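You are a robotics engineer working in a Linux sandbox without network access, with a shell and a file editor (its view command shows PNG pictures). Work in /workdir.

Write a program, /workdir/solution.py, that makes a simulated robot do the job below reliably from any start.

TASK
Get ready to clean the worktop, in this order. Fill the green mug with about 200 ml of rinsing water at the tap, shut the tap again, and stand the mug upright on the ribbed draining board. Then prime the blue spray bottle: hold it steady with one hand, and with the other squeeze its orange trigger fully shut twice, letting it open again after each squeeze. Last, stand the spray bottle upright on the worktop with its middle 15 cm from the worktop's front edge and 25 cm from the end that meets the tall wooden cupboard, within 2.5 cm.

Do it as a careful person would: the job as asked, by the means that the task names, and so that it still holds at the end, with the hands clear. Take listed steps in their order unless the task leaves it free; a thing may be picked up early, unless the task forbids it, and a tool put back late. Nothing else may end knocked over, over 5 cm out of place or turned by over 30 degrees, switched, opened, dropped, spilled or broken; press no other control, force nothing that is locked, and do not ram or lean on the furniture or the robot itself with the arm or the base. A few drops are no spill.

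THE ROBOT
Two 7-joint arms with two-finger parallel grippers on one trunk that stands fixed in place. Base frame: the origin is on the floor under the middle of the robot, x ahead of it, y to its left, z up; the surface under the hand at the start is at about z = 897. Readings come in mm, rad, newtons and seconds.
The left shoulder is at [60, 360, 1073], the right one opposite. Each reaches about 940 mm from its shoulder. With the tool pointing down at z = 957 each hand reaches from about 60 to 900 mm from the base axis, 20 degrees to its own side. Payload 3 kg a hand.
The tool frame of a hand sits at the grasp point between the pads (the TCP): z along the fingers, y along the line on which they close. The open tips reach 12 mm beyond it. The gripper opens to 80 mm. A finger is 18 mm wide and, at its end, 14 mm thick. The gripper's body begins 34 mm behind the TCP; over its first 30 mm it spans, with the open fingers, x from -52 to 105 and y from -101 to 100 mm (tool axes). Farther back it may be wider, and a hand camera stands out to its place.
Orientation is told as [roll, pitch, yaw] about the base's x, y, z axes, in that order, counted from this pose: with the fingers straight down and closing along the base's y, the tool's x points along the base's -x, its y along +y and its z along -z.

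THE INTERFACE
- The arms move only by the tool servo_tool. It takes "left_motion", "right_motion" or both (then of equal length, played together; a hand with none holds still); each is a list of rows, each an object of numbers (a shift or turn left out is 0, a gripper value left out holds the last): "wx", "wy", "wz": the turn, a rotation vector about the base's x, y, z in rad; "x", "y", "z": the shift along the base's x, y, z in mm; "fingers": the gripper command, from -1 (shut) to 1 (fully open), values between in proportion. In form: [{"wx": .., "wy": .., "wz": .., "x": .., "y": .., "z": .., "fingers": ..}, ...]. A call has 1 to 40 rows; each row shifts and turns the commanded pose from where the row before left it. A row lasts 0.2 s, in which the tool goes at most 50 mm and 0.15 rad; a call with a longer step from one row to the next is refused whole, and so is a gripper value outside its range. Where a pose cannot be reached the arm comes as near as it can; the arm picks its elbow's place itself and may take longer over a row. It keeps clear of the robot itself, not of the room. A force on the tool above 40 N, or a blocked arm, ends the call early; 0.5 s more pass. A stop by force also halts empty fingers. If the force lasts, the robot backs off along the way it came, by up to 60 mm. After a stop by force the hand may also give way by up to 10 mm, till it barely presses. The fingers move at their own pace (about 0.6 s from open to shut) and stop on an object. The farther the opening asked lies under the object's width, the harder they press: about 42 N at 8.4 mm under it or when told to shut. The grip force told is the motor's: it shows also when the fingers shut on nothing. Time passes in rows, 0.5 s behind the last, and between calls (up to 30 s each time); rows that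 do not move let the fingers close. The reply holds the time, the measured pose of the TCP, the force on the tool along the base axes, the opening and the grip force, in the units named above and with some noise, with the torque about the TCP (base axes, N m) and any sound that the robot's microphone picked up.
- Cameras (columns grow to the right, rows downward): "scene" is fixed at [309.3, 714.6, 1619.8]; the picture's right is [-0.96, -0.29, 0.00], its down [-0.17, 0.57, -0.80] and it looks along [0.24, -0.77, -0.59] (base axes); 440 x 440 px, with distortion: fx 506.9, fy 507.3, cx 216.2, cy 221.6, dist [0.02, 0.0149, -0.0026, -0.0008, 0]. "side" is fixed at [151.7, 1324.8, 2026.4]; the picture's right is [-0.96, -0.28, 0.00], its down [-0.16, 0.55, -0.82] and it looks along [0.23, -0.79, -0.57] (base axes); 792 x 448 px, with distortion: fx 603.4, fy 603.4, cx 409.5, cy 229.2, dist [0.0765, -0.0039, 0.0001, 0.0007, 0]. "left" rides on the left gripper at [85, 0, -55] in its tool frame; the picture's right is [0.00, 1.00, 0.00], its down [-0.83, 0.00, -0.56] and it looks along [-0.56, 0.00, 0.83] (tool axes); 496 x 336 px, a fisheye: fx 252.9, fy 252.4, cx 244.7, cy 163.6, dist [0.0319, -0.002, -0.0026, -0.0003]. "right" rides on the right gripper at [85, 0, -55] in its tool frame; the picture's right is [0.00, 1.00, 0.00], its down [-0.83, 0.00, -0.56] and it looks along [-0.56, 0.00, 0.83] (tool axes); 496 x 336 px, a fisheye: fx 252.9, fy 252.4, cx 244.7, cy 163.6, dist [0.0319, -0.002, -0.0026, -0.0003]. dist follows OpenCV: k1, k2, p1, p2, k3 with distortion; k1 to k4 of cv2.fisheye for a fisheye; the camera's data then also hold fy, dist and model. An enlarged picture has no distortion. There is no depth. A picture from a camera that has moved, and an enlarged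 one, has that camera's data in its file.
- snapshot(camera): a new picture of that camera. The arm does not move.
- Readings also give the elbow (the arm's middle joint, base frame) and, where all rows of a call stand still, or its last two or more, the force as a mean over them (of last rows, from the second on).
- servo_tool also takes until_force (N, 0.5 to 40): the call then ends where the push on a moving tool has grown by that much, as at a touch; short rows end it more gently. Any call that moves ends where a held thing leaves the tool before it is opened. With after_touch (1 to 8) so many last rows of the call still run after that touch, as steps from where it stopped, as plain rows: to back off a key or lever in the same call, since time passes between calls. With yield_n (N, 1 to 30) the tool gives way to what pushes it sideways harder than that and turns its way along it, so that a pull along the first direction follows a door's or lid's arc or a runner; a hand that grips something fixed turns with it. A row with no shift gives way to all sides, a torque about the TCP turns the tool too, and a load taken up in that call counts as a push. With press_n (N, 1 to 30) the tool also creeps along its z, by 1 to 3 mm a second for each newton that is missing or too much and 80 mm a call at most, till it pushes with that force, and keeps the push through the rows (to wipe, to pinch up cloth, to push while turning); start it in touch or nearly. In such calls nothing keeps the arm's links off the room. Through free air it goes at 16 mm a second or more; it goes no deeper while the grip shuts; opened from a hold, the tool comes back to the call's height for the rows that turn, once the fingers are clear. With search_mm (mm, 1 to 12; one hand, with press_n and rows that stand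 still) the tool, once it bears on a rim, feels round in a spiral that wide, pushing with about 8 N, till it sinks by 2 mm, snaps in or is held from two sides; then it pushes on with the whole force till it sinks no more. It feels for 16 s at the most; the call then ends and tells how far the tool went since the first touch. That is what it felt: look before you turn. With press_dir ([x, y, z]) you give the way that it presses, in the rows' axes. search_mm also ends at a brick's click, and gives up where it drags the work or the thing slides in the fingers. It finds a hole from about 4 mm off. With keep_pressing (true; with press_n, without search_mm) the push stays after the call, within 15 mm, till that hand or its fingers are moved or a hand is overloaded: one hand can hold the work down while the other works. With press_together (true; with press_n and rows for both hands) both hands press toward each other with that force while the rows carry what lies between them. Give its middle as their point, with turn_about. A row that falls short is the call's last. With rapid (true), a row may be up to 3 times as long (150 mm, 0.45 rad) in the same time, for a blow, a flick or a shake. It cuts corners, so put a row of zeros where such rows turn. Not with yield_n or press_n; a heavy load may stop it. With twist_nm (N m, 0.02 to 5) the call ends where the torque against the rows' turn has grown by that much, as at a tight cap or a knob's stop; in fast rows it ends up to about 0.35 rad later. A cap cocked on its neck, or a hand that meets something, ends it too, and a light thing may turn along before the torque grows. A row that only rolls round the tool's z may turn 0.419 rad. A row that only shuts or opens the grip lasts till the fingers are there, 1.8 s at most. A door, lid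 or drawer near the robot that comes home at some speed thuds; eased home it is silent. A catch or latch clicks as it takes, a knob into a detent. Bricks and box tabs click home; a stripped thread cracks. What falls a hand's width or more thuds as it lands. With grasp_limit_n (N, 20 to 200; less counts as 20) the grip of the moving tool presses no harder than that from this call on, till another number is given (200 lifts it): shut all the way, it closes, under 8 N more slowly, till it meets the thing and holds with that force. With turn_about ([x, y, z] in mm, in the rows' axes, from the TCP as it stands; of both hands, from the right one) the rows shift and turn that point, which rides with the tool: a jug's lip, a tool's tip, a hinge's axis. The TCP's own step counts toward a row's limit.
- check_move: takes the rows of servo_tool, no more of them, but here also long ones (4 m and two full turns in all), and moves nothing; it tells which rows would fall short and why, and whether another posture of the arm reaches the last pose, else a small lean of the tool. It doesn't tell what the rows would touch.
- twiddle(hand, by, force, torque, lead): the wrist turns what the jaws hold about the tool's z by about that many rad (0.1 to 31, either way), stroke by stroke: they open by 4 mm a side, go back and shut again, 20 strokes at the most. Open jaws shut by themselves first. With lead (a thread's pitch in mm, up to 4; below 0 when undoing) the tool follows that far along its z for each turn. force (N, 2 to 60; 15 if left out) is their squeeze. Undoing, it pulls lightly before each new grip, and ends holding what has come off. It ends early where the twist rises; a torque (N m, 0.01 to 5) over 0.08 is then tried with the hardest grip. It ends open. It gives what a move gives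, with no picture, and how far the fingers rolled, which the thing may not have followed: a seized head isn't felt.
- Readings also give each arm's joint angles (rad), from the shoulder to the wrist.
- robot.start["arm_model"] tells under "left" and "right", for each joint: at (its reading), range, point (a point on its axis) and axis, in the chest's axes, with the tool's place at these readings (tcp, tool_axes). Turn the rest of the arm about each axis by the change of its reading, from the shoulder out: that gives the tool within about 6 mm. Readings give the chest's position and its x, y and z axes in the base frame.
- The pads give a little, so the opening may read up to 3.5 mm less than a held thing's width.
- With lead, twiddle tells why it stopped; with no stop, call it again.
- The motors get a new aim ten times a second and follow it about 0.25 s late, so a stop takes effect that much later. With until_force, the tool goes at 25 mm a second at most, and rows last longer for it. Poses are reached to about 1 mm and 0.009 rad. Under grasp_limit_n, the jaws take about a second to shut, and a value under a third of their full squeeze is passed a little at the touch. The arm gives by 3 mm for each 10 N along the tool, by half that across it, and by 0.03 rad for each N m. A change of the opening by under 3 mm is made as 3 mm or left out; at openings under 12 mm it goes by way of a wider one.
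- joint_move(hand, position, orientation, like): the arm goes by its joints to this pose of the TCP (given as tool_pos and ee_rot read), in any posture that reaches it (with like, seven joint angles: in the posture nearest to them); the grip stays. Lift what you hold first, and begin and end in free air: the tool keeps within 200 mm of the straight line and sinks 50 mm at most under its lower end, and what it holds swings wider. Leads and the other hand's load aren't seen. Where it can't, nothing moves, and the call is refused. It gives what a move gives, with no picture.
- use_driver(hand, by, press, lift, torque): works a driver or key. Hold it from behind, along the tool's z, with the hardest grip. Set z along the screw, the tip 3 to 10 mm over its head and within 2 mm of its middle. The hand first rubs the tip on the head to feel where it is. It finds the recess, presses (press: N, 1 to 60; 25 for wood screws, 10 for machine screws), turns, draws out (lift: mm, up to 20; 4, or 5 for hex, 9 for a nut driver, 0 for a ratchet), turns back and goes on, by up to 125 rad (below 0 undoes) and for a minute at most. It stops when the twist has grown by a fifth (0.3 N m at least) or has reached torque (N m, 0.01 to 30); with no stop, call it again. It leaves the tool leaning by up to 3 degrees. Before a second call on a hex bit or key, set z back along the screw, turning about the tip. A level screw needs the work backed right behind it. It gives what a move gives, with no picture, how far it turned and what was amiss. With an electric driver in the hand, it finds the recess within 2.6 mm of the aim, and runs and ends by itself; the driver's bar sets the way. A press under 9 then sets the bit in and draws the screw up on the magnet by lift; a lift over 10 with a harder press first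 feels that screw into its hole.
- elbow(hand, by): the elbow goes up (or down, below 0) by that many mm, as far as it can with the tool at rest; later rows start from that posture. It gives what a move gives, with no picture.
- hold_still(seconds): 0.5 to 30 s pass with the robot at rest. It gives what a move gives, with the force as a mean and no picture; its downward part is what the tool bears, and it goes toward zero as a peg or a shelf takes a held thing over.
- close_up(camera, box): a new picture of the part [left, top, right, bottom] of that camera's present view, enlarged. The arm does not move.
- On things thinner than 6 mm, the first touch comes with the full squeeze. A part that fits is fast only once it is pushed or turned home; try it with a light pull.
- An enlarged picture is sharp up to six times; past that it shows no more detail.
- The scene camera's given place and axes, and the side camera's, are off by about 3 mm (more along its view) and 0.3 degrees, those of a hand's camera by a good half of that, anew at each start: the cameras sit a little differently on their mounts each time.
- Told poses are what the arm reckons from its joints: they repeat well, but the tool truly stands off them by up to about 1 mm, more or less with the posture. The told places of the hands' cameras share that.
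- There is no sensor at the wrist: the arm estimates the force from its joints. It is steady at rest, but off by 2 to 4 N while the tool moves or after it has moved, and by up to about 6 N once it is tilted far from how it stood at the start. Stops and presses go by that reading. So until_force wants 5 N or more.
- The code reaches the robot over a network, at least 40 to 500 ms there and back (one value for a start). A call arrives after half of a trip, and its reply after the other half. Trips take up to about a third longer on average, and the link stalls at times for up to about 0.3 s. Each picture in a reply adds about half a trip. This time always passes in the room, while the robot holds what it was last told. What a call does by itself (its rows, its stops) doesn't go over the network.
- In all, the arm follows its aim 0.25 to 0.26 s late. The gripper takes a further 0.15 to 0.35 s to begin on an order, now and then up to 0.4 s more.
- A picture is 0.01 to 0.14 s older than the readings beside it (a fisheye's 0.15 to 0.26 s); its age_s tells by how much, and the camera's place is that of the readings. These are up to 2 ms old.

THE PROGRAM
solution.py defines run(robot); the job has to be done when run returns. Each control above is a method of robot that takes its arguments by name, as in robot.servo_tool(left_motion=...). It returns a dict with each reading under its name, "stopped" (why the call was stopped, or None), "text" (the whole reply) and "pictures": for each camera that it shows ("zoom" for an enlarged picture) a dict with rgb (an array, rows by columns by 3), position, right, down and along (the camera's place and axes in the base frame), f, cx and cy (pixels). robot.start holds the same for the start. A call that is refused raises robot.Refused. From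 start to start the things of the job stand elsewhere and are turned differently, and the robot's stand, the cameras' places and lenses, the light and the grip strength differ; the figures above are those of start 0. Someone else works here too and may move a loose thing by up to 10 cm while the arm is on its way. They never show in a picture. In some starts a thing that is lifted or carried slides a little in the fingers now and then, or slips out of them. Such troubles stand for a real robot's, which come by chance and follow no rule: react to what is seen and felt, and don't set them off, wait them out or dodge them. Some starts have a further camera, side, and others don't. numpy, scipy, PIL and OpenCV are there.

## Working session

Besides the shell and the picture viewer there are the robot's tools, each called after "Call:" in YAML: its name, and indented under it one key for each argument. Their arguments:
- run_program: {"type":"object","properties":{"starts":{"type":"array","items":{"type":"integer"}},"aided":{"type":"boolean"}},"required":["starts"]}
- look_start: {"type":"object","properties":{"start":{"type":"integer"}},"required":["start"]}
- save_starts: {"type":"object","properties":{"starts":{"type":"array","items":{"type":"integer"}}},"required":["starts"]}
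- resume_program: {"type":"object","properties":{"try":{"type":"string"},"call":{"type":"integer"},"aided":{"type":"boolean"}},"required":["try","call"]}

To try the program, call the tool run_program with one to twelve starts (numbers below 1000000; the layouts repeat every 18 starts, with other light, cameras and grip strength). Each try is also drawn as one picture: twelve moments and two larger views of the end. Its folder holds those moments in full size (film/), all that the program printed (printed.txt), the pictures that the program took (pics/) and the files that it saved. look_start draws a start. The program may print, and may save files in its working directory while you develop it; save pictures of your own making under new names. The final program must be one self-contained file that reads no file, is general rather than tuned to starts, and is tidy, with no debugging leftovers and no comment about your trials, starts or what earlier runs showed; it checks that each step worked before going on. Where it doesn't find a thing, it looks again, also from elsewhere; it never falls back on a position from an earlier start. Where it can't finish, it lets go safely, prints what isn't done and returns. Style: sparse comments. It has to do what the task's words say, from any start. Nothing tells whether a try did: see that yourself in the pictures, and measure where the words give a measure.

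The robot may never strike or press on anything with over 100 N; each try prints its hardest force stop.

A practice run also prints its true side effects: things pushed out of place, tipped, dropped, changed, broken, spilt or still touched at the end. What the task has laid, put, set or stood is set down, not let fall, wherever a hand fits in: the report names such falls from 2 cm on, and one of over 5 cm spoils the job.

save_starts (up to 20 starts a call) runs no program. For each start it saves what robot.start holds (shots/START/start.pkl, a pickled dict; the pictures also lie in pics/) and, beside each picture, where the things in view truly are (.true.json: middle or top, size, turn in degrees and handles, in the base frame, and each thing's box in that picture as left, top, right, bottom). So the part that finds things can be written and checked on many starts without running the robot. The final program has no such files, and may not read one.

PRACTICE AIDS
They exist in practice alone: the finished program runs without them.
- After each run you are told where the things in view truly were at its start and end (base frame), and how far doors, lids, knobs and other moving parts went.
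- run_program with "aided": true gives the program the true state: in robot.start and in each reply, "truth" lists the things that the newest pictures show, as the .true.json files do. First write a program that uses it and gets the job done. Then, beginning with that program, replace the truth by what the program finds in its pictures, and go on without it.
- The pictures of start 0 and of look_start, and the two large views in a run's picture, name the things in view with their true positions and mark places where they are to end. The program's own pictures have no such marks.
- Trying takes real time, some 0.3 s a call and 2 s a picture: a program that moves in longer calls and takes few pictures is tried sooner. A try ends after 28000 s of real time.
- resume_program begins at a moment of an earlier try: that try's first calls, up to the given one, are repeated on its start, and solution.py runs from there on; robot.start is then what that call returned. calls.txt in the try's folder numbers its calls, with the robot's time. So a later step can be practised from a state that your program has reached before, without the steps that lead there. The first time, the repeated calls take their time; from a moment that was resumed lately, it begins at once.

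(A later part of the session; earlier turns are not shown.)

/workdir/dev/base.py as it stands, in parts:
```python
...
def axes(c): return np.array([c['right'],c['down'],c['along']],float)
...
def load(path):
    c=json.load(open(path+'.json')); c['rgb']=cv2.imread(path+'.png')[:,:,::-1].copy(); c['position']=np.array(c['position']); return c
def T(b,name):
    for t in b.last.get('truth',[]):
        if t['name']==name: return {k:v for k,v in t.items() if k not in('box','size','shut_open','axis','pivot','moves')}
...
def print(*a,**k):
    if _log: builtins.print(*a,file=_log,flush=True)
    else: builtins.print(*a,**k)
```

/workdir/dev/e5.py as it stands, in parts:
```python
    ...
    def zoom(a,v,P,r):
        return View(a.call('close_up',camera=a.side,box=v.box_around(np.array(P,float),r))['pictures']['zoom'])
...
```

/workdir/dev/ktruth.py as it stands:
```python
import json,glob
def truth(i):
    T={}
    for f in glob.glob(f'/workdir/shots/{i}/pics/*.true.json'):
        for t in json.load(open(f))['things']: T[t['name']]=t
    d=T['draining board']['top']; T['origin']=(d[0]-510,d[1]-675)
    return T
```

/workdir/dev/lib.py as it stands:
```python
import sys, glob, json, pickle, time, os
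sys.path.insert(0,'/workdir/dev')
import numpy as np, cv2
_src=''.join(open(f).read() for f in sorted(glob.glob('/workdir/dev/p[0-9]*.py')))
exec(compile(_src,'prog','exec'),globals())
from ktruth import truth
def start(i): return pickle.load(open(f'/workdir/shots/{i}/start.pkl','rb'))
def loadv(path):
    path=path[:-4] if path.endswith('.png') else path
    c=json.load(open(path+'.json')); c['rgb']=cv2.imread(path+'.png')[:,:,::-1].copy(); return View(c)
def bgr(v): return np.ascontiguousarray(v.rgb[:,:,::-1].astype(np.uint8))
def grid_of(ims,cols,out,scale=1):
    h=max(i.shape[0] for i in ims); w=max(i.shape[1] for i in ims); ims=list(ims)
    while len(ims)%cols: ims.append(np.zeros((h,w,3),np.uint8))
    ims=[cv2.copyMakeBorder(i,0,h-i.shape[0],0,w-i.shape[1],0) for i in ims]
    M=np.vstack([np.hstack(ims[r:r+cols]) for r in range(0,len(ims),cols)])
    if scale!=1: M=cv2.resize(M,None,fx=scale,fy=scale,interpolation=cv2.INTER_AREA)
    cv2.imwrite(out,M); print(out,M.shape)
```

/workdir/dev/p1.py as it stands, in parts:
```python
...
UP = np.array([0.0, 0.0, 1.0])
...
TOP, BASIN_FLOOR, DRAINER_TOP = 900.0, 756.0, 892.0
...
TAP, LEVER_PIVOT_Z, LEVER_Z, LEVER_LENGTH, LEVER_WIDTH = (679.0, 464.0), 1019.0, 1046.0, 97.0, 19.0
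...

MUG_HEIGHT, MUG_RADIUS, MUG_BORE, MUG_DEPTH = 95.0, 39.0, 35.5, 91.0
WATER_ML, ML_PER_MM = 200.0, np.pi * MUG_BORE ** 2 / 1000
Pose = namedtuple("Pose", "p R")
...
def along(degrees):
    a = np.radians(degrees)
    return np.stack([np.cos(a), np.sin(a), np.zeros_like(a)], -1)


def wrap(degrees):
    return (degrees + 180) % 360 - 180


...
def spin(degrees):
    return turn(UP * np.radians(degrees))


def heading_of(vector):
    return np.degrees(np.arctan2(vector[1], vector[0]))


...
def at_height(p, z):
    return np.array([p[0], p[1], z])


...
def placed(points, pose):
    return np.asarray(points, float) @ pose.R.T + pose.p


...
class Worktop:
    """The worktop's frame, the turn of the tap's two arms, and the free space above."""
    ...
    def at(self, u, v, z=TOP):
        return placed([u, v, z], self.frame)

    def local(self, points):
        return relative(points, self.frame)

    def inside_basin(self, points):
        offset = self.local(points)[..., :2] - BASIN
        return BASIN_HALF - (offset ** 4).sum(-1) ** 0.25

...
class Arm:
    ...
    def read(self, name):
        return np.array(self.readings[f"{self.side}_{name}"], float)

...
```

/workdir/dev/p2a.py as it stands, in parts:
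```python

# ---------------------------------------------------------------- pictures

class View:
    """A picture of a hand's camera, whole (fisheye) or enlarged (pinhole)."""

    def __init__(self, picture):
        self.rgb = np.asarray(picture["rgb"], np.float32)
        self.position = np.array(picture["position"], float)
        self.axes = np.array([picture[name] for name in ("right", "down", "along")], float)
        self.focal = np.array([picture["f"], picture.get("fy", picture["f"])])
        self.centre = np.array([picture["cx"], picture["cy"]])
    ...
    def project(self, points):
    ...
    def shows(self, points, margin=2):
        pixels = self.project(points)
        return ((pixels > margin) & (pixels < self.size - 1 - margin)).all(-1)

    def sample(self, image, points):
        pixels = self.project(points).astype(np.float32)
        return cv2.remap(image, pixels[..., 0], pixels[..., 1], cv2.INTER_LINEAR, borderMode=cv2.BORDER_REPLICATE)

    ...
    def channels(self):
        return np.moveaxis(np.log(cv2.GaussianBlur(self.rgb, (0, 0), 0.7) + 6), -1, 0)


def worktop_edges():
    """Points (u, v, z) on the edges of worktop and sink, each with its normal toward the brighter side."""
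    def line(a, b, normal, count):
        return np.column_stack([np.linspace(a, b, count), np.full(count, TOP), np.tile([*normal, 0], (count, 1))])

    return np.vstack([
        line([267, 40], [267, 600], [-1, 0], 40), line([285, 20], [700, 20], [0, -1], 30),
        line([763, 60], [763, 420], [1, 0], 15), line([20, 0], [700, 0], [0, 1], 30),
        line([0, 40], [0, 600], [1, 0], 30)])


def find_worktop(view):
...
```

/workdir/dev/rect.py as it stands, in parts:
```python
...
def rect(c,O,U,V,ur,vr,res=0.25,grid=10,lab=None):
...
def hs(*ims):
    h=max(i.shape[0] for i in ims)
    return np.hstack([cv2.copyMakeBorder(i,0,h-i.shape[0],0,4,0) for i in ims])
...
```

View /workdir/view/a.png

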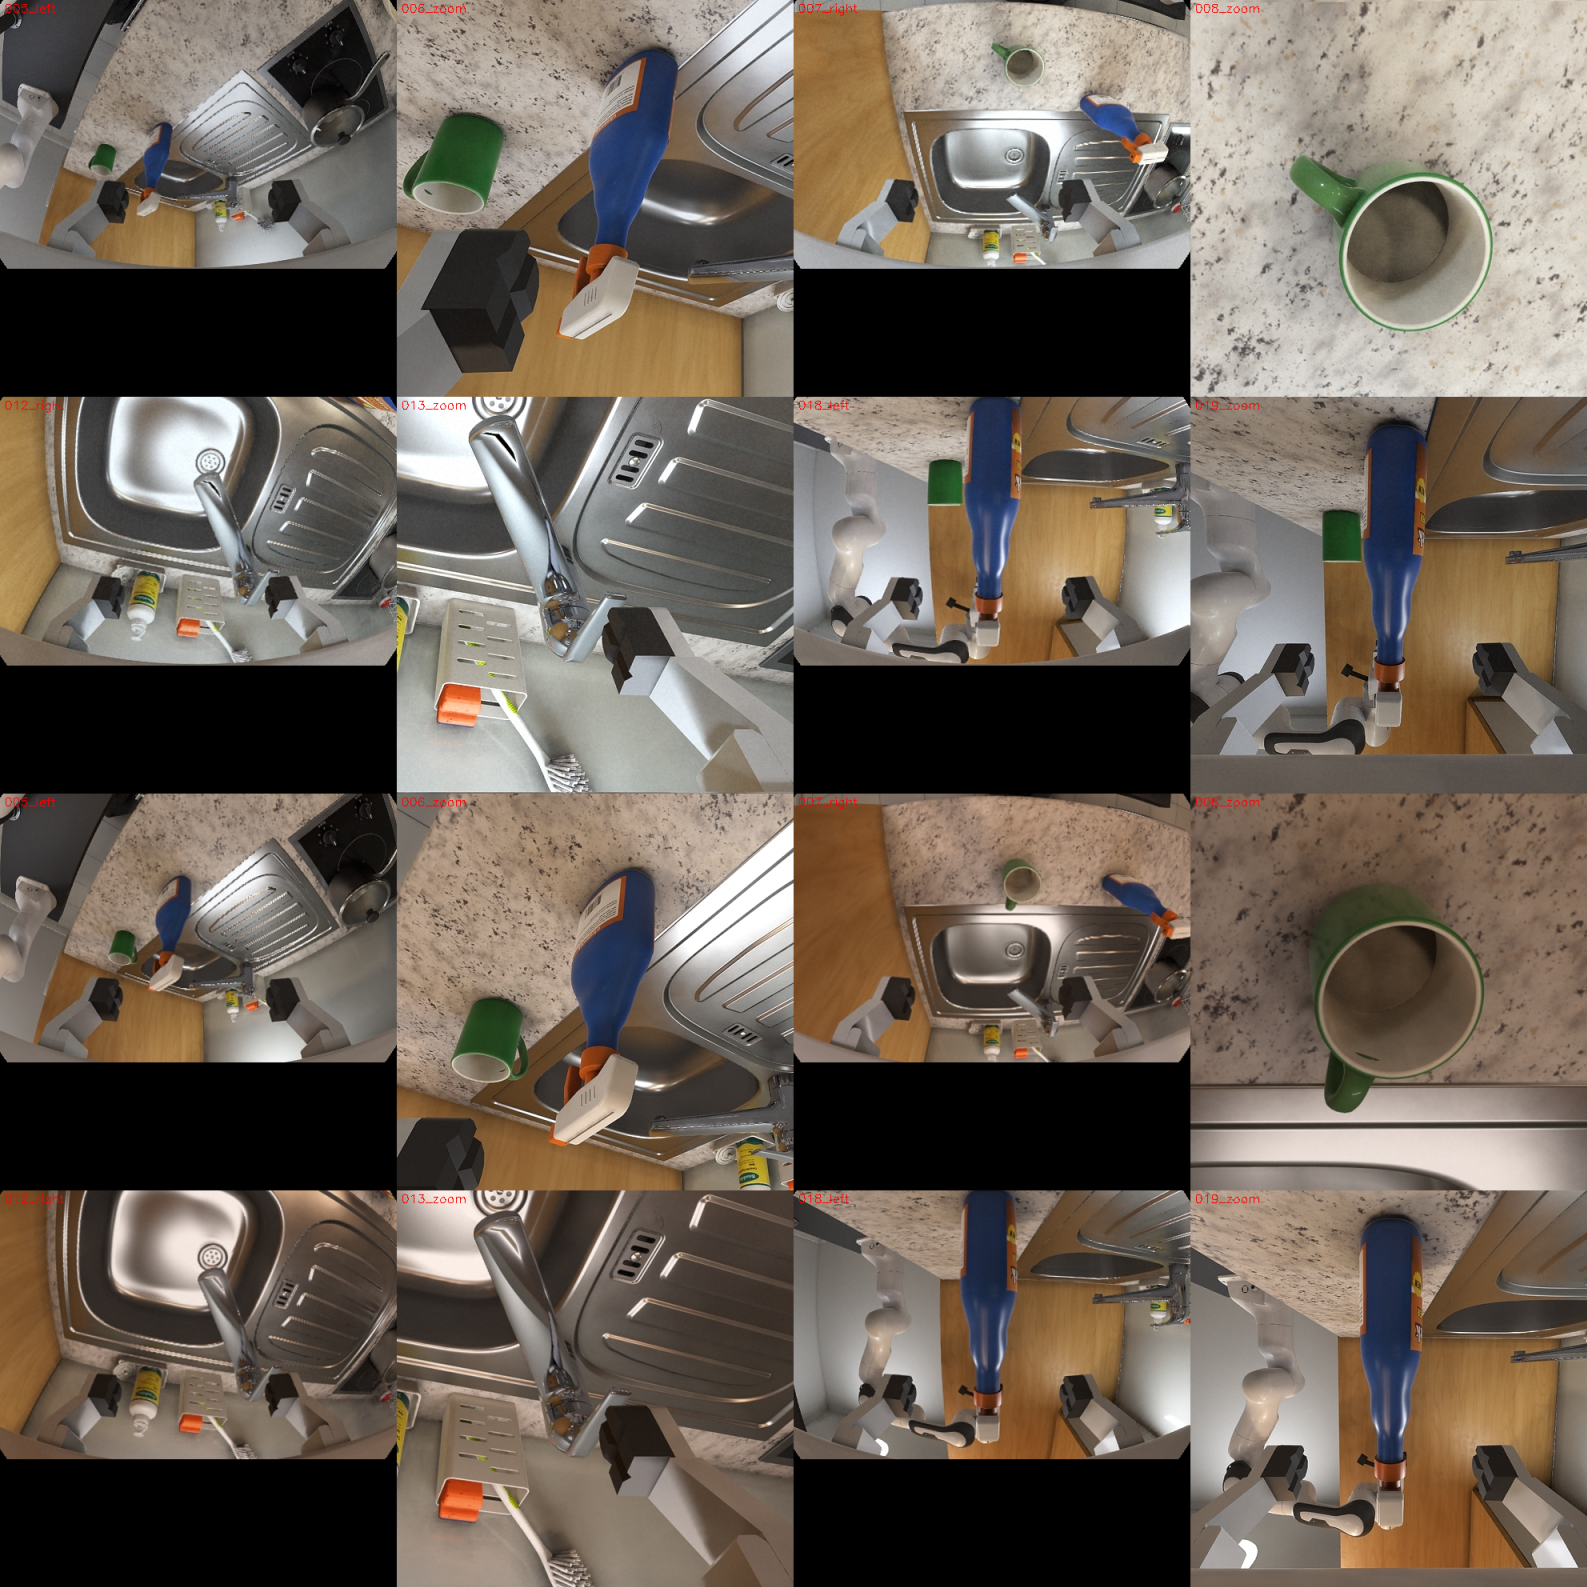

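```bash
cd /workdir; python - <<'EOF'
import sys; sys.path.insert(0,'dev')
import json,glob,numpy as np,cv2
from rect import *
ims=[]
for i in (1,2,3):
    d=f'runs/007_start{i}'; T=json.load(open(d+'/truth.json')); c=T['spray bottle']['centre']
    f=sorted(glob.glob(d+'/pics/*zoom.png'))[-1]
    cam=load(f[:-4])
    ims.append(rect(cam,[c[0],c[1]+3.5+5,900],[1,0,0],[0,0,1],(-55,55),(-20,285),res=0.3,grid=10))
cv2.imwrite('view/a.png',hs(*ims))
from lib import *
ims=[]
for i in range(6):
    d=f'runs/007_start{i}'; fs=sorted(glob.glob(d+'/pics/*zoom.png'))
    for f in (fs[0],fs[1],fs[3]):
        v=loadv(f); r,g,b=v.channels()
        out=np.full(v.rgb.shape,90,np.uint8)
        out[(g-np.maximum(r,b)>0.12)&(g-(r+b)/2>0.2)]=(0,255,0)
        out[(b-r>0.3)&(b-g>0.15)]=(255,0,0)
        out[(r-g>0.6)&(r>np.log(50))]=(0,128,255)
        ims.append(out)
grid_of(ims,6,'view/b.png',0.5)
EOF
```

```text
view/b.png (744, 1488, 3)
```

View /workdir/view/a.png

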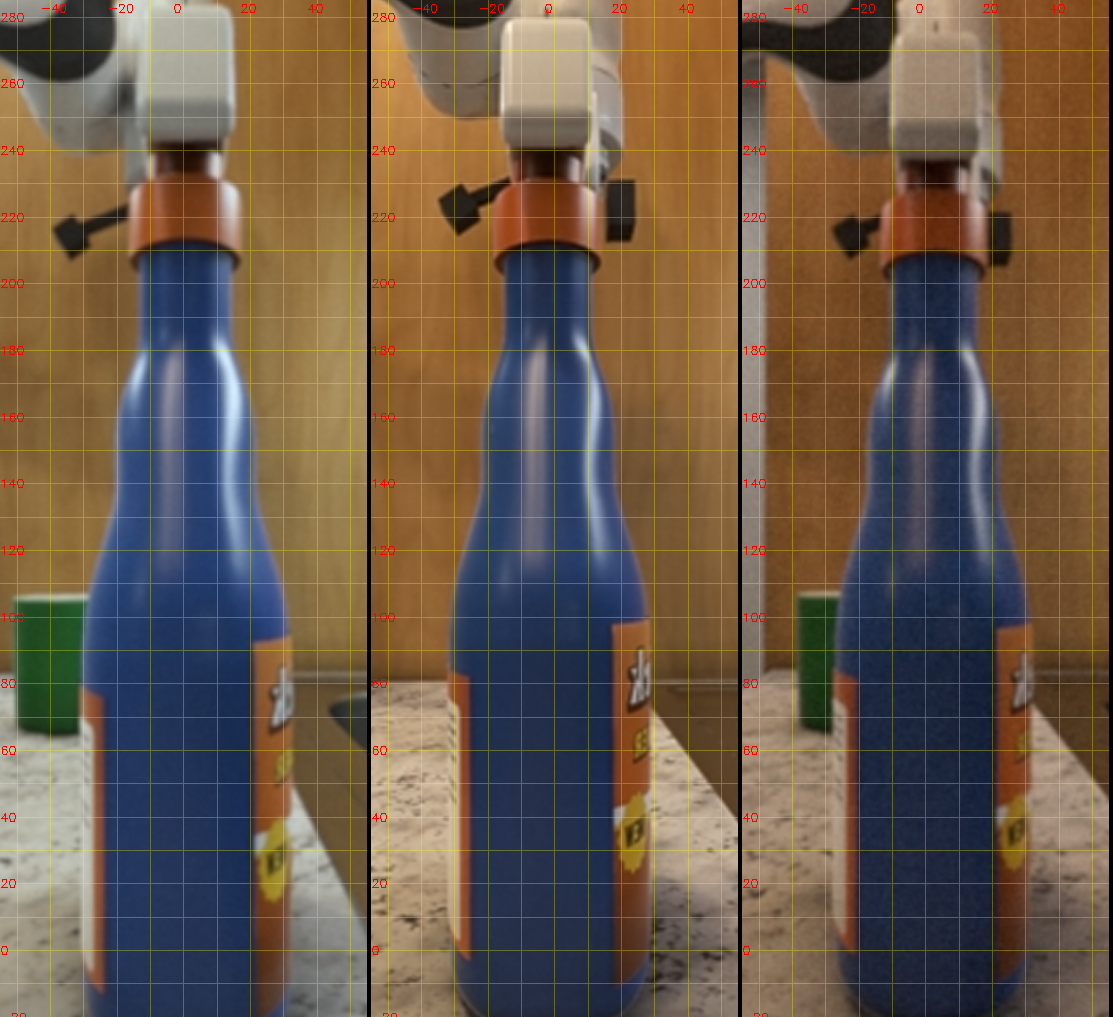

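View /workdir/view/b.png

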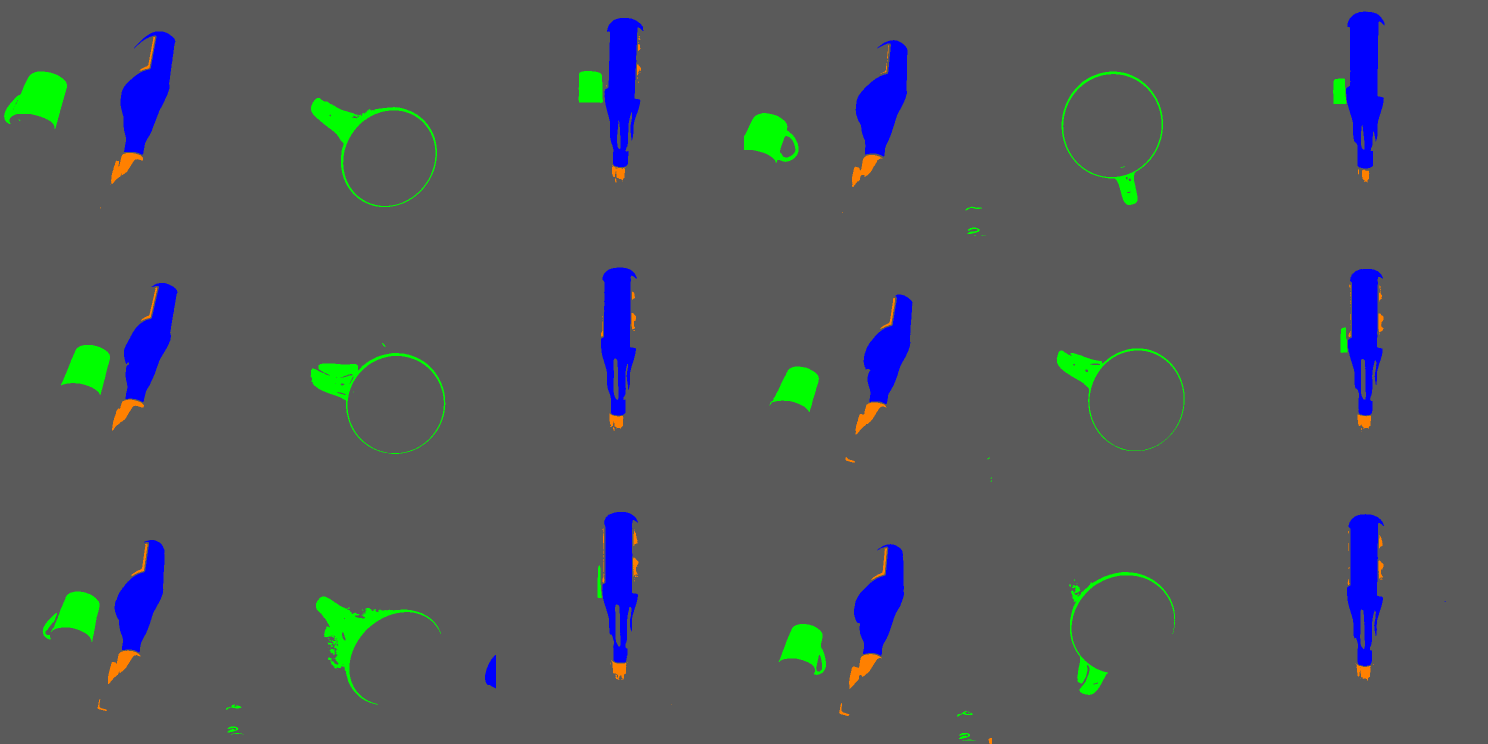

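```bash
cd /workdir; cat > dev/p2b.py <<'EOF'


def greenness(view):
    red, green, blue = view.channels()
    return green - (red + blue) / 2


def bottle_colours(view):
    red, green, blue = view.channels()
    return (blue - red > 0.3) & (blue - green > 0.15), (red - green > 0.62) & (red > np.log(45))


def square_grid(middle, reach, step):
    offsets = np.arange(-reach, reach + step / 2, step)
    return middle + np.stack(np.meshgrid(offsets, offsets, 0.0), -1).reshape(-1, 3)


def spot_of(view, colour, worktop, height):
    """The place on the worktop or in the sink that shows the most of a colour at a height above it."""
    u, v = np.meshgrid(np.arange(0, 660, 8.0), np.arange(30, 1000, 8.0))
    places = placed(np.stack([u, v, np.full_like(u, TOP + height)], -1), worktop.frame)
    places[..., 2] += np.where(worktop.inside_basin(places) > 0, BASIN_FLOOR - TOP, 0)
    amount = cv2.GaussianBlur(view.sample(colour.astype(np.float32), places) * view.shows(places), (0, 0), 3)
    best = np.unravel_index(amount.argmax(), amount.shape)
    return places[best] if amount[best] > 0.02 else None


def fit_mug(view, near, reach):
    """The upright mug whose rim lies near a point: its foot, with x toward the handle."""
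    green, ring = greenness(view), along(np.arange(0, 360, 4.0))
    rim = near
    for reach, step, blur in ((reach, 2.0, 1.5), (3, 0.5, 0.5)):
        soft = cv2.GaussianBlur(green, (0, 0), blur * view.focal[0] / np.linalg.norm(near - view.position) / 2)
        grid = square_grid(rim, reach, step)[:, None]
        rise = view.sample(soft, grid + (38.5 + step / 2) * ring) - view.sample(soft, grid + (36.5 - step / 2) * ring)
        rim = grid[rise.clip(-0.2, 0.2).sum(1).argmax(), 0]
    radii = np.arange(33, 43, 0.2)
    for _ in range(2):
        spokes = rim + ring[:, None] * radii[:, None]
        profile = view.sample(green, spokes)
        rise = profile[:, 6:] - profile[:, :-6]
        clear = (rise.max(1) > 0.1) & view.shows(spokes).all(1)
        if clear.sum() < 28:
            return None
        rays = (rim + ring * radii[rise.argmax(1) + 3, None] - view.position)[clear]

        def misses(centre):
            hits = view.position + rays * ((centre[2] - view.position[2]) / rays[:, 2:])
            return np.r_[np.linalg.norm(hits - centre, axis=1) - MUG_RING, 0.08 * (centre[2] - near[2])]

        fit = least_squares(misses, rim, loss="cauchy", f_scale=0.4)
        rim = fit.x
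    if (np.abs(fit.fun) < 0.7).sum() < 28 or abs(rim[2] - near[2]) > 12:
        return None
    handle = np.array([[out, side, -down] for out, down in ((50, 9), (58, 11), (65, 16), (71, 25), (74, 38))
                       for side in (-4, 0, 4)], float)
    headings = np.arange(-180, 180, 3.0)
    amount = view.sample(green, np.array([placed(handle, Pose(rim, spin(h))) for h in headings])).clip(0, 0.3)
    return Pose(rim - MUG_HEIGHT * UP, spin(headings[amount.mean(1).argmax()]))


def bottle_parts():
    """Convex pieces of the spray bottle with their colours; x points along the nozzle."""
    def oval(z, half_width, half_thickness):
        return along(np.arange(0, 360, 18.0)) * [half_width, half_thickness, 0] + z * UP

    def block(xs, half_thickness, zs):
        return np.array([[x, y, z] for x in xs for y in (-half_thickness, half_thickness) for z in zs], float)

    body = [oval(*section) for section in (
        (2, 51, 28), (97, 52, 29), (110, 49.5, 27.5), (125, 43, 23.5), (140, 35.5, 20.5), (160, 24, 19.5),
        (175, 16, 16), (183, 13.5, 13.5), (206, 13.5, 13.5))]
    label = np.vstack([along(np.arange(30, 151, 15.0)) * [52, 29, 0] + z * UP for z in (8, 95)])
    return ([("blue", np.vstack(pair)) for pair in zip(body, body[1:])]
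            + [("any", label), ("any", label * [1, -1, 1]),
               ("orange", np.vstack([oval(206, 16, 16), oval(226, 16, 16)])),
               ("orange", np.vstack([oval(226, 11, 11), oval(238, 11, 11)])),
               ("orange", block((46, 59.5), 8, (251, 267))), ("orange", block((39, 47), 7, (201, 238))),
               ("white", block((-20, 45), 12, (238, 270))), ("white", block((-41, -20), 12, (226, 260)))])


class BottleMatch:
    """Rates how well the bottle at a pose explains the blue and orange in a picture."""

    def __init__(self, view, above=0):
        self.view = view
        self.parts = [part for part in bottle_parts() if part[1][:, 2].min() >= above]
        self.points = np.vstack([points for _, points in self.parts])
        self.breaks = np.cumsum([len(points) for _, points in self.parts])[:-1]
        self.middles = np.array([points.mean(0) for _, points in self.parts])
        self.blue, self.orange = (mask.astype(np.uint8) for mask in bottle_colours(view))

    def counts(self, pose):
        """Pixels that should be blue, that are, that should be orange, and that are."""
        drawn = {"blue": np.zeros_like(self.blue), "orange": np.zeros_like(self.blue)}
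        outlines = np.split((16 * self.view.project(placed(self.points, pose))).clip(-1e5, 1e5).astype(np.int32),
                            self.breaks)
        for i in np.argsort(-np.linalg.norm(placed(self.middles, pose) - self.view.position, axis=1)):
            hull = cv2.convexHull(outlines[i])
            for colour, canvas in drawn.items():
                cv2.fillConvexPoly(canvas, hull, int(colour == self.parts[i][0]), shift=4)
        return [cv2.countNonZero(image) for image in (
            drawn["blue"], drawn["blue"] & self.blue, drawn["orange"], drawn["orange"] & self.orange)]

    def score(self, pose):
        blue, found_blue, orange, found_orange = self.counts(pose)
        return found_blue - 0.45 * blue + 2 * (found_orange - 0.4 * orange)

    def improve(self, pose, moves, sizes):
        """Climbs by steps, each a shift along and a turn about the bottle's own axes."""
        best = self.score(pose)
        for size in sizes:
            for _ in range(25):
                tries = [Pose(placed(step[:3], pose), pose.R @ spin(step[3]))
                         for move in moves for step in (size * move, -size * move)]
                scores = [self.score(other) for other in tries]
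                if max(scores) <= best:
                    break
                best, pose = max(scores), tries[np.argmax(scores)]
        return pose

    def accepted(self, pose):
        blue, found_blue, orange, found_orange = self.counts(pose)
        return pose if found_blue > 0.7 * blue > 200 and found_orange > 0.4 * orange > 20 else None


def fit_bottle(view, near, headings):
    """The upright bottle near a point: its foot, with x along the nozzle."""
    match = BottleMatch(view)
    moves = np.array([[1, 0, 0, 0], [0, 1, 0, 0], [0, 0, 0, 1.5], [0.7, 0.7, 0, 0], [0.7, -0.7, 0, 0]])
    rough = max((match.improve(Pose(near, spin(heading)), moves, (16, 6)) for heading in headings), key=match.score)
    return match.accepted(match.improve(rough, moves, (3, 1.2, 0.5)))
EOF
sed -i 's/^MUG_HEIGHT, MUG_RADIUS, MUG_BORE, MUG_DEPTH = 95.0, 39.0, 35.5, 91.0/MUG_HEIGHT, MUG_RING, MUG_BORE, MUG_DEPTH = 95.0, 38.1, 35.5, 91.0/' dev/p1.py
python - <<'EOF'
import sys; sys.path.insert(0,'dev')
from lib import *
np.set_printoptions(precision=1,suppress=True)
for i in range(6):
    d=f'runs/007_start{i}'; T=json.load(open(d+'/truth.json')); fs=[f for f in sorted(glob.glob(d+'/pics/*.png')) if '/000_' not in f]
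    V=[loadv(f) for f in fs]; o=truth(i)['origin']
    W=find_worktop(V[2]); print(i,'W',W.frame.p[:2]-o,round(W.yaw,2),W.at(679,464)[:2]-o-(679,464))
    m=T['mug']; ma=np.array(m['centre'])-19*along(m['yaw']); b=np.array(T['spray bottle']['centre'])+[0,3.5,0]
    s=spot_of(V[2],greenness(V[2])>0.2,W,80); print('  mug spot',s-ma)
    for k in (3,2,1,7):
        t=time.time(); M=fit_mug(V[k],at_height(s,995),90); print('  mug',k,None if M is None else (M.p-at_height(ma,900),round(wrap(heading_of(M.R[:,0])-m['yaw']))),round(time.time()-t,1))
    s=spot_of(V[0],bottle_colours(V[0])[0],W,90); print('  bottle spot',s-b)
    for k in (1,0,7,2):
        t=time.time(); M=fit_bottle(V[k],at_height(s,900),range(0,360,45) if k!=7 else [-90]); print('  bottle',k,None if M is None else (M.p-at_height(b,900),round(wrap(heading_of(M.R[:,0])+90),1),BottleMatch(V[k]).counts(M)),round(time.time()-t,1))
EOF
```

```text
0 W [ 1.  -1.1] 0.47 [-2.9  4.4]
  mug spot [-35.7 -44.2  33. ]
  mug 3 (array([-2.3, -1. , -0.2]), 0) 0.1
  mug 2 None 0.1
  mug 1 (array([1.8, 8.3, 3.5]), -159) 0.1
  mug 7 None 0.1
  bottle spot [ 135.6 -266.6 -189. ]
  bottle 1 (array([2.1, 0.1, 0. ]), np.float64(1.9), [12844, 12564, 2109, 1502]) 0.6
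  bottle 0 (array([-1.6,  7.3,  0. ]), np.float64(3.0), [1512, 1436, 206, 104]) 0.5
  bottle 7 (array([ 2.1, -5.9,  0. ]), np.float64(0.0), [17473, 14111, 1053, 468]) 0.2
  bottle 2 None 0.8
1 W [ 3.6 -2.5] 0.43 [0.1 2.6]
  mug spot [55.9 12.7 33. ]
  mug 3 (array([2.3, 1.6, 2.3]), 0) 0.1
  mug 2 None 0.1
  mug 1 None 0.1
  mug 7 None 0.1
  bottle spot [ 13.4 -21.3 -45. ]
  bottle 1 (array([-1.3,  3.1,  0. ]), np.float64(3.8), [11953, 11893, 2163, 1324]) 0.2
  bottle 0 None 0.1
  bottle 7 None 0.0
  bottle 2 (array([3.3, 2.3, 0. ]), np.float64(-4.8), [1813, 1713, 637, 420]) 0.1
2 W [ 3.9 -2. ] 0.28 [1.6 1.3]
  mug spot [-15.1 -49.7  33. ]
  mug 3 (array([ 1.9, -0.6,  2.2]), 0) 0.1
  mug 2 None 0.1
  mug 1 None 0.1
  mug 7 None 0.1
  bottle spot [ 10.5 -30.6 -45. ]
  bottle 1 (array([-0.7, -1.7,  0. ]), np.float64(3.0), [12462, 12132, 1514, 1236]) 0.2
  bottle 0 (array([-0.6, -3.9,  0. ]), np.float64(5.2), [1645, 1486, 158, 105]) 0.1
  bottle 7 (array([-0.6, -4.6,  0. ]), np.float64(2.7), [14894, 12699, 1028, 513]) 0.0
  bottle 2 (array([3.5, 0.3, 0. ]), np.float64(-3.5), [1940, 1725, 710, 506]) 0.2
3 W [ 0.3 -2.1] 0.12 [-0.7 -0.7]
  mug spot [-26.5 -48.9  33. ]
  mug 3 (array([-1.7, -1.3,  0.6]), -1) 0.1
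  mug 2 None 0.1
  mug 1 None 0.1
  mug 7 None 0.1
  bottle spot [ 13.2 -26.2 -45. ]
  bottle 1 (array([1.9, 2.2, 0. ]), np.float64(3.0), [11468, 10973, 1772, 1287]) 0.2
  bottle 0 (array([1.5, 1. , 0. ]), np.float64(4.2), [2075, 1812, 273, 169]) 0.1
  bottle 7 (array([ 5.2, -7.9,  0. ]), np.float64(5.2), [14851, 12307, 1039, 547]) 0.0
  bottle 2 (array([-0. , -0.1,  0. ]), np.float64(-1.8), [1864, 1630, 676, 473]) 0.2Traceback (most recent call last):
  File "<stdin>", line 7, in <module>
AttributeError: 'NoneType' object has no attribute 'frame'
```

```bash
cd /workdir; python - <<'EOF'
import sys; sys.path.insert(0,'dev')
from lib import *
import rect as RC
np.set_printoptions(precision=1,suppress=True,linewidth=200)
ims=[]
for i in range(6):
    d=f'runs/007_start{i}'; fs=[f for f in sorted(glob.glob(d+'/pics/*.png')) if '/000_' not in f]
    v=loadv(fs[2]); o=truth(i)['origin']; fr=Worktop(*o,0).frame
    red,_,blue=v.channels(); br=(blue+0.3*red)/1.3
    E=worktop_edges(); P=placed(E[:,:3],fr); N=E[:,3:]
    off=np.linspace(-8,8,65); S=P[:,None]+off[:,None]*N[:,None]
    st=(v.sample(br,S+1.5*N[:,None])-v.sample(br,S-1.5*N[:,None]))*v.shows(S)
    e=off[st.argmax(1)]; k=0; out=[]
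    for n in (40,30,15,30,30):
        out.append([float(np.median(x)) for x in np.array_split(e[k:k+n],3)]+[round(float(np.median(st.max(1)[k:k+n])),2)]); k+=n
    print(i,out)
    if i in(1,4): ims.append(RC.rect(RC.load(fs[2][:-4]),[o[0],o[1],900],[1,0,0],[0,1,0],(-40,800),(-60,700),res=1.1,grid=100,lab=100))
cv2.imwrite('view/a.png',RC.hs(*ims))
EOF
```

```text
0 [[-0.5, 6.0, 1.75, 0.13], [-2.875, -4.125, -5.0, 0.32], [-7.75, -8.0, -7.75, 0.16], [-0.625, -0.25, 0.0, 0.22], [0.5, -1.75, -2.0, 0.31]]
1 [[-4.25, 1.75, -2.75, 0.22], [-1.5, -2.5, -3.125, 0.28], [-0.75, -6.5, -3.5, 0.14], [-2.625, -2.0, -1.375, 0.2], [4.125, 0.875, 1.25, 0.21]]
2 [[-4.25, 0.25, -3.75, 0.25], [-1.5, -1.625, -1.0, 0.33], [-1.0, -2.75, 1.0, 0.15], [-2.5, -2.125, -1.25, 0.23], [3.125, 2.25, 2.125, 0.33]]
3 [[-0.875, 5.0, -1.75, 0.21], [-0.25, -0.125, 0.75, 0.26], [-7.75, -7.5, -4.5, 0.15], [-2.875, -3.25, -3.625, 0.19], [0.875, -0.625, -0.375, 0.23]]
4 [[-3.875, 3.0, -3.75, 0.18], [-2.875, -4.0, -3.75, 0.23], [1.25, 3.0, 2.75, 0.13], [-0.75, -1.25, -2.25, 0.16], [0.875, 1.5, -1.75, 0.18]]
5 [[-1.625, 6.0, -0.5, 0.32], [5.0, 4.625, 4.75, 0.3], [0.25, -5.0, -3.0, 0.19], [-7.875, -8.0, -8.0, 0.17], [1.0, -2.0, -0.75, 0.26]]
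```

View /workdir/view/a.png

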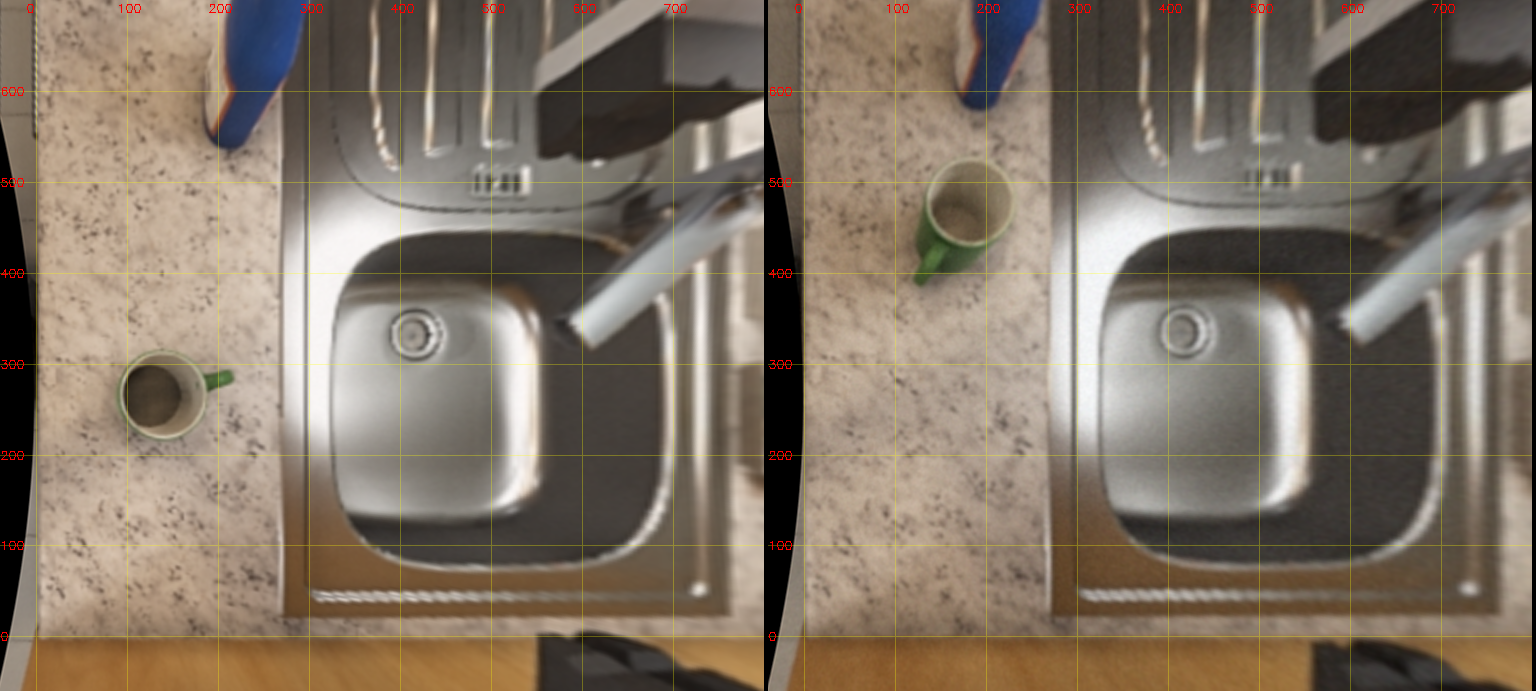

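```bash
cd /workdir; python - <<'EOF'
s=open('dev/p2a.py').read()
i=s.index('def worktop_edges')
s=s[:i]+'''def edge_line(a, b, normal, count):
    return np.column_stack([np.linspace(a, b, count), np.full(count, TOP), np.tile([*normal, 0], (count, 1))])


# Points on the sink's front, right and back edges, the cupboard and the front edge; normals face the brighter side.
EDGES = np.vstack([
    edge_line([267, 45], [267, 600], [-1, 0], 20), edge_line([290, 21], [680, 21], [0, -1], 14),
    edge_line([763, 60], [763, 300], [1, 0], 6), edge_line([25, 1], [520, 1], [0, 1], 14),
    edge_line([1, 40], [1, 520], [1, 0], 14)])


def find_worktop(view):
    red, _, blue = view.channels()
    brightness = 0.75 * blue + 0.25 * red
    points, normals = EDGES[:, :3], EDGES[:, 3:]

    def contrast(frame, offsets, width, slides):
        across, steps = (normals @ frame.R.T)[:, None], 0
        for slide in slides:
            spots = placed(points, frame)[:, None] + offsets + slide * np.cross(across, UP)
            steps += view.sample(brightness, spots + width * across) - view.sample(brightness, spots - width * across)
        return steps * view.shows(spots) / len(slides)

    grid = square_grid(np.array([275.0, -500.0, 0.0]), 200, 5)
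    tries = [(contrast(Pose(np.zeros(3), spin(yaw)), grid, 5, [0]).clip(-0.1, 0.3).sum(0), yaw)
             for yaw in np.arange(-12, 13, 1.5)]
    scores, yaw = max(tries, key=lambda entry: entry[0].max())
    guess = np.r_[grid[scores.argmax(), :2], yaw]
    for reach in (10, 5):
        frame = Worktop(*guess).frame
        offsets = np.linspace(-reach, reach, 61)[:, None] * (normals @ frame.R.T)[:, None]
        steps = contrast(frame, offsets, 2, np.arange(-12, 13, 3))
        best = steps.argmax(1)
        clear = (steps.max(1) > 0.08) & (best > 0) & (best < 60)
        if min(np.abs(normals[clear, :2]).sum(0)) < 8:
            return None
        seen = (placed(points, frame) + offsets[np.arange(len(points)), best])[clear]
        fit = least_squares(lambda x: ((Worktop(*x).local(seen) - points[clear]) * normals[clear]).sum(1),
                            guess, loss="soft_l1")
        guess = fit.x
    return Worktop(*guess) if (np.abs(fit.fun) < 3).sum() > 26 else None


def swing_of(view, worktop, outline, headings):
    """The heading at which an arm of the tap, given by (out, half width, z) stations, fits the picture's edges."""
    colours = np.stack(view.channels(), -1)
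    stations = np.linspace(*outline, 30)
    scores = []
    for heading in headings:
        middle = worktop.at(*TAP, 0) - stations[:, :1] * along(heading) + stations[:, 2:] * UP
        sides = np.array([1, -1])[:, None, None] * along(heading + 90)
        inner, outer = (view.sample(colours, middle + sides * (stations[:, 1:2] + by)) for by in (-1.5, 1.5))
        steps = np.linalg.norm((inner - outer).reshape(2, 6, 5, 3).mean(2), axis=-1)
        scores.append(np.sqrt(steps.clip(0, 0.8)).mean(1).prod())
    return (headings[np.argmax(scores)] if max(scores) > 0.2 else None), max(scores), np.array(scores)
'''
s=s.replace('''class View:''','''def square_grid(middle, reach, step):
    offsets = np.arange(-reach, reach + step / 2, step)
    return middle + np.stack(np.meshgrid(offsets, offsets, 0.0), -1).reshape(-1, 3)


class View:''')
open('dev/p2a.py','w').write(s)
s=open('dev/p2b.py').read()
a=s.index('def square_grid'); b=s.index('def spot_of')
open('dev/p2b.py','w').write(s[:a]+s[b:])
EOF
cat >> dev/lib.py <<'EOF'
def draw_bottle(v,pose,im=None):
    im=bgr(v) if im is None else im
    for c,p in bottle_parts():
        h=cv2.convexHull((v.project(placed(p,pose))*16).astype(np.int32))
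        cv2.polylines(im,[h],True,{'blue':(255,255,0),'any':(255,0,255),'orange':(0,255,255),'white':(0,255,0)}[c],1,cv2.LINE_AA,4)
    return im
def dots(v,P,im,col=(0,0,255)):
    for u in v.project(np.reshape(P,(-1,3))): cv2.circle(im,(int(u[0]*16),int(u[1]*16)),16,col,-1,cv2.LINE_AA,4)
    return im
np.set_printoptions(precision=1,suppress=True,linewidth=200)
EOF
python - <<'EOF'
import sys; sys.path.insert(0,'dev')
from lib import *
for i in range(18):
    t=time.time(); W=find_worktop(View(start(i)['pictures']['right'])); o=truth(i)['origin']
    s=f"{i} {None if W is None else (W.at(150,250)[:2]-o-(150,250),round(float(W.yaw),2),W.at(679,464)[:2]-o-(679,464))} {time.time()-t:.1f}"
    if i<6:
        d=f'runs/007_start{i}'; fs=[f for f in sorted(glob.glob(d+'/pics/*.png')) if '/000_' not in f]
        for k in (2,4):
            W=find_worktop(loadv(fs[k])); s+=f" | {None if W is None else (W.at(150,250)[:2]-o-(150,250),round(float(W.yaw),2),W.at(679,464)[:2]-o-(679,464))}"
    print(s.replace('array',''))
ims=[]
for i in (2,3):
    d=f'runs/007_start{i}'; T=json.load(open(d+'/truth.json')); fs=[f for f in sorted(glob.glob(d+'/pics/*.png')) if '/000_' not in f]
    b=np.array(T['spray bottle']['centre'])+[0,3.5,0]
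    for k in (1,7):
        v=loadv(fs[k]); ims.append(draw_bottle(v,Pose(at_height(b,900),spin(-90))))
    v=loadv(fs[5]); W=Worktop(*truth(i)['origin'],0); im=bgr(v)
    for h,ol in ((36.9,([80,17,975],[228,17,988])),(5,([35,9.5,1046],[95,9.5,1046]))):
        st=np.linspace(*ol,12); mid=W.at(*TAP,0)-st[:,:1]*along(h)+st[:,2:]*UP
        for sg in (1,-1): dots(v,mid+sg*st[:,1:2]*along(h+90),im)
    ims.append(im)
grid_of(ims,3,'view/a.png')
EOF
```

```text
0 (([-1.6, -1.6]), 0.36, ([-2.9,  1.6])) 1.7 | (([-1.3, -1. ]), 0.51, ([-3.2,  3.8])) | None
1 (([ 1. , -1.4]), 0.03, ([ 0.8, -1.1])) 1.8 | (([ 1. , -2.6]), 0.45, ([-0.7,  1.5])) | None
2 (([ 2.2, -1.6]), 0.07, ([ 1.9, -1. ])) 1.7 | (([ 2.1, -2.2]), 0.28, ([1. , 0.4])) | None
3 (([ 0.7, -0.7]), -0.04, ([ 0.8, -1.1])) 1.7 | (([-0.5, -2.8]), 0.19, ([-1.2, -1.1])) | None
4 (([ 2.2, -2.1]), 0.41, ([0.6, 1.8])) 1.7 | (([ 0.6, -1.5]), 0.55, ([-1.5,  3.6])) | None
5 (([-0.8, -6.6]), 0.1, ([-1.2, -5.7])) 1.7 | (([-1.1, -8.1]), 0.21, ([-1.9, -6.1])) | None
6 (([1.5, 0.6]), 0.04, ([1.3, 0.9])) 1.8
7 (([-0.1, -2.3]), -0.07, ([ 0.2, -2.9])) 1.8
8 (([ 1.5, -2.8]), 0.17, ([ 0.9, -1.3])) 1.8
9 (([2.2, 0.1]), 0.01, ([2.2, 0.2])) 1.9
10 (([ 3.3, -1.2]), 0.11, ([ 2.9, -0.2])) 1.7
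11 (([ 0.3, -4.9]), 0.14, ([-0.3, -3.6])) 1.7
12 (([-3.9, -1.1]), 0.28, ([-5. ,  1.5])) 1.6
13 (([ 3.4, -3.1]), -0.01, ([ 3.4, -3.3])) 1.7
14 (([ 3.6, -2.4]), 0.03, ([ 3.5, -2.1])) 1.8
15 (([ 0.6, -1.3]), 0.25, ([-0.3,  1.1])) 1.8
16 (([ 2., -6.]), 0.14, ([ 1.5, -4.7])) 1.8
17 (([ 3.3, -0.1]), 0.07, ([3. , 0.6])) 1.7
view/a.png (992, 1488, 3)
```

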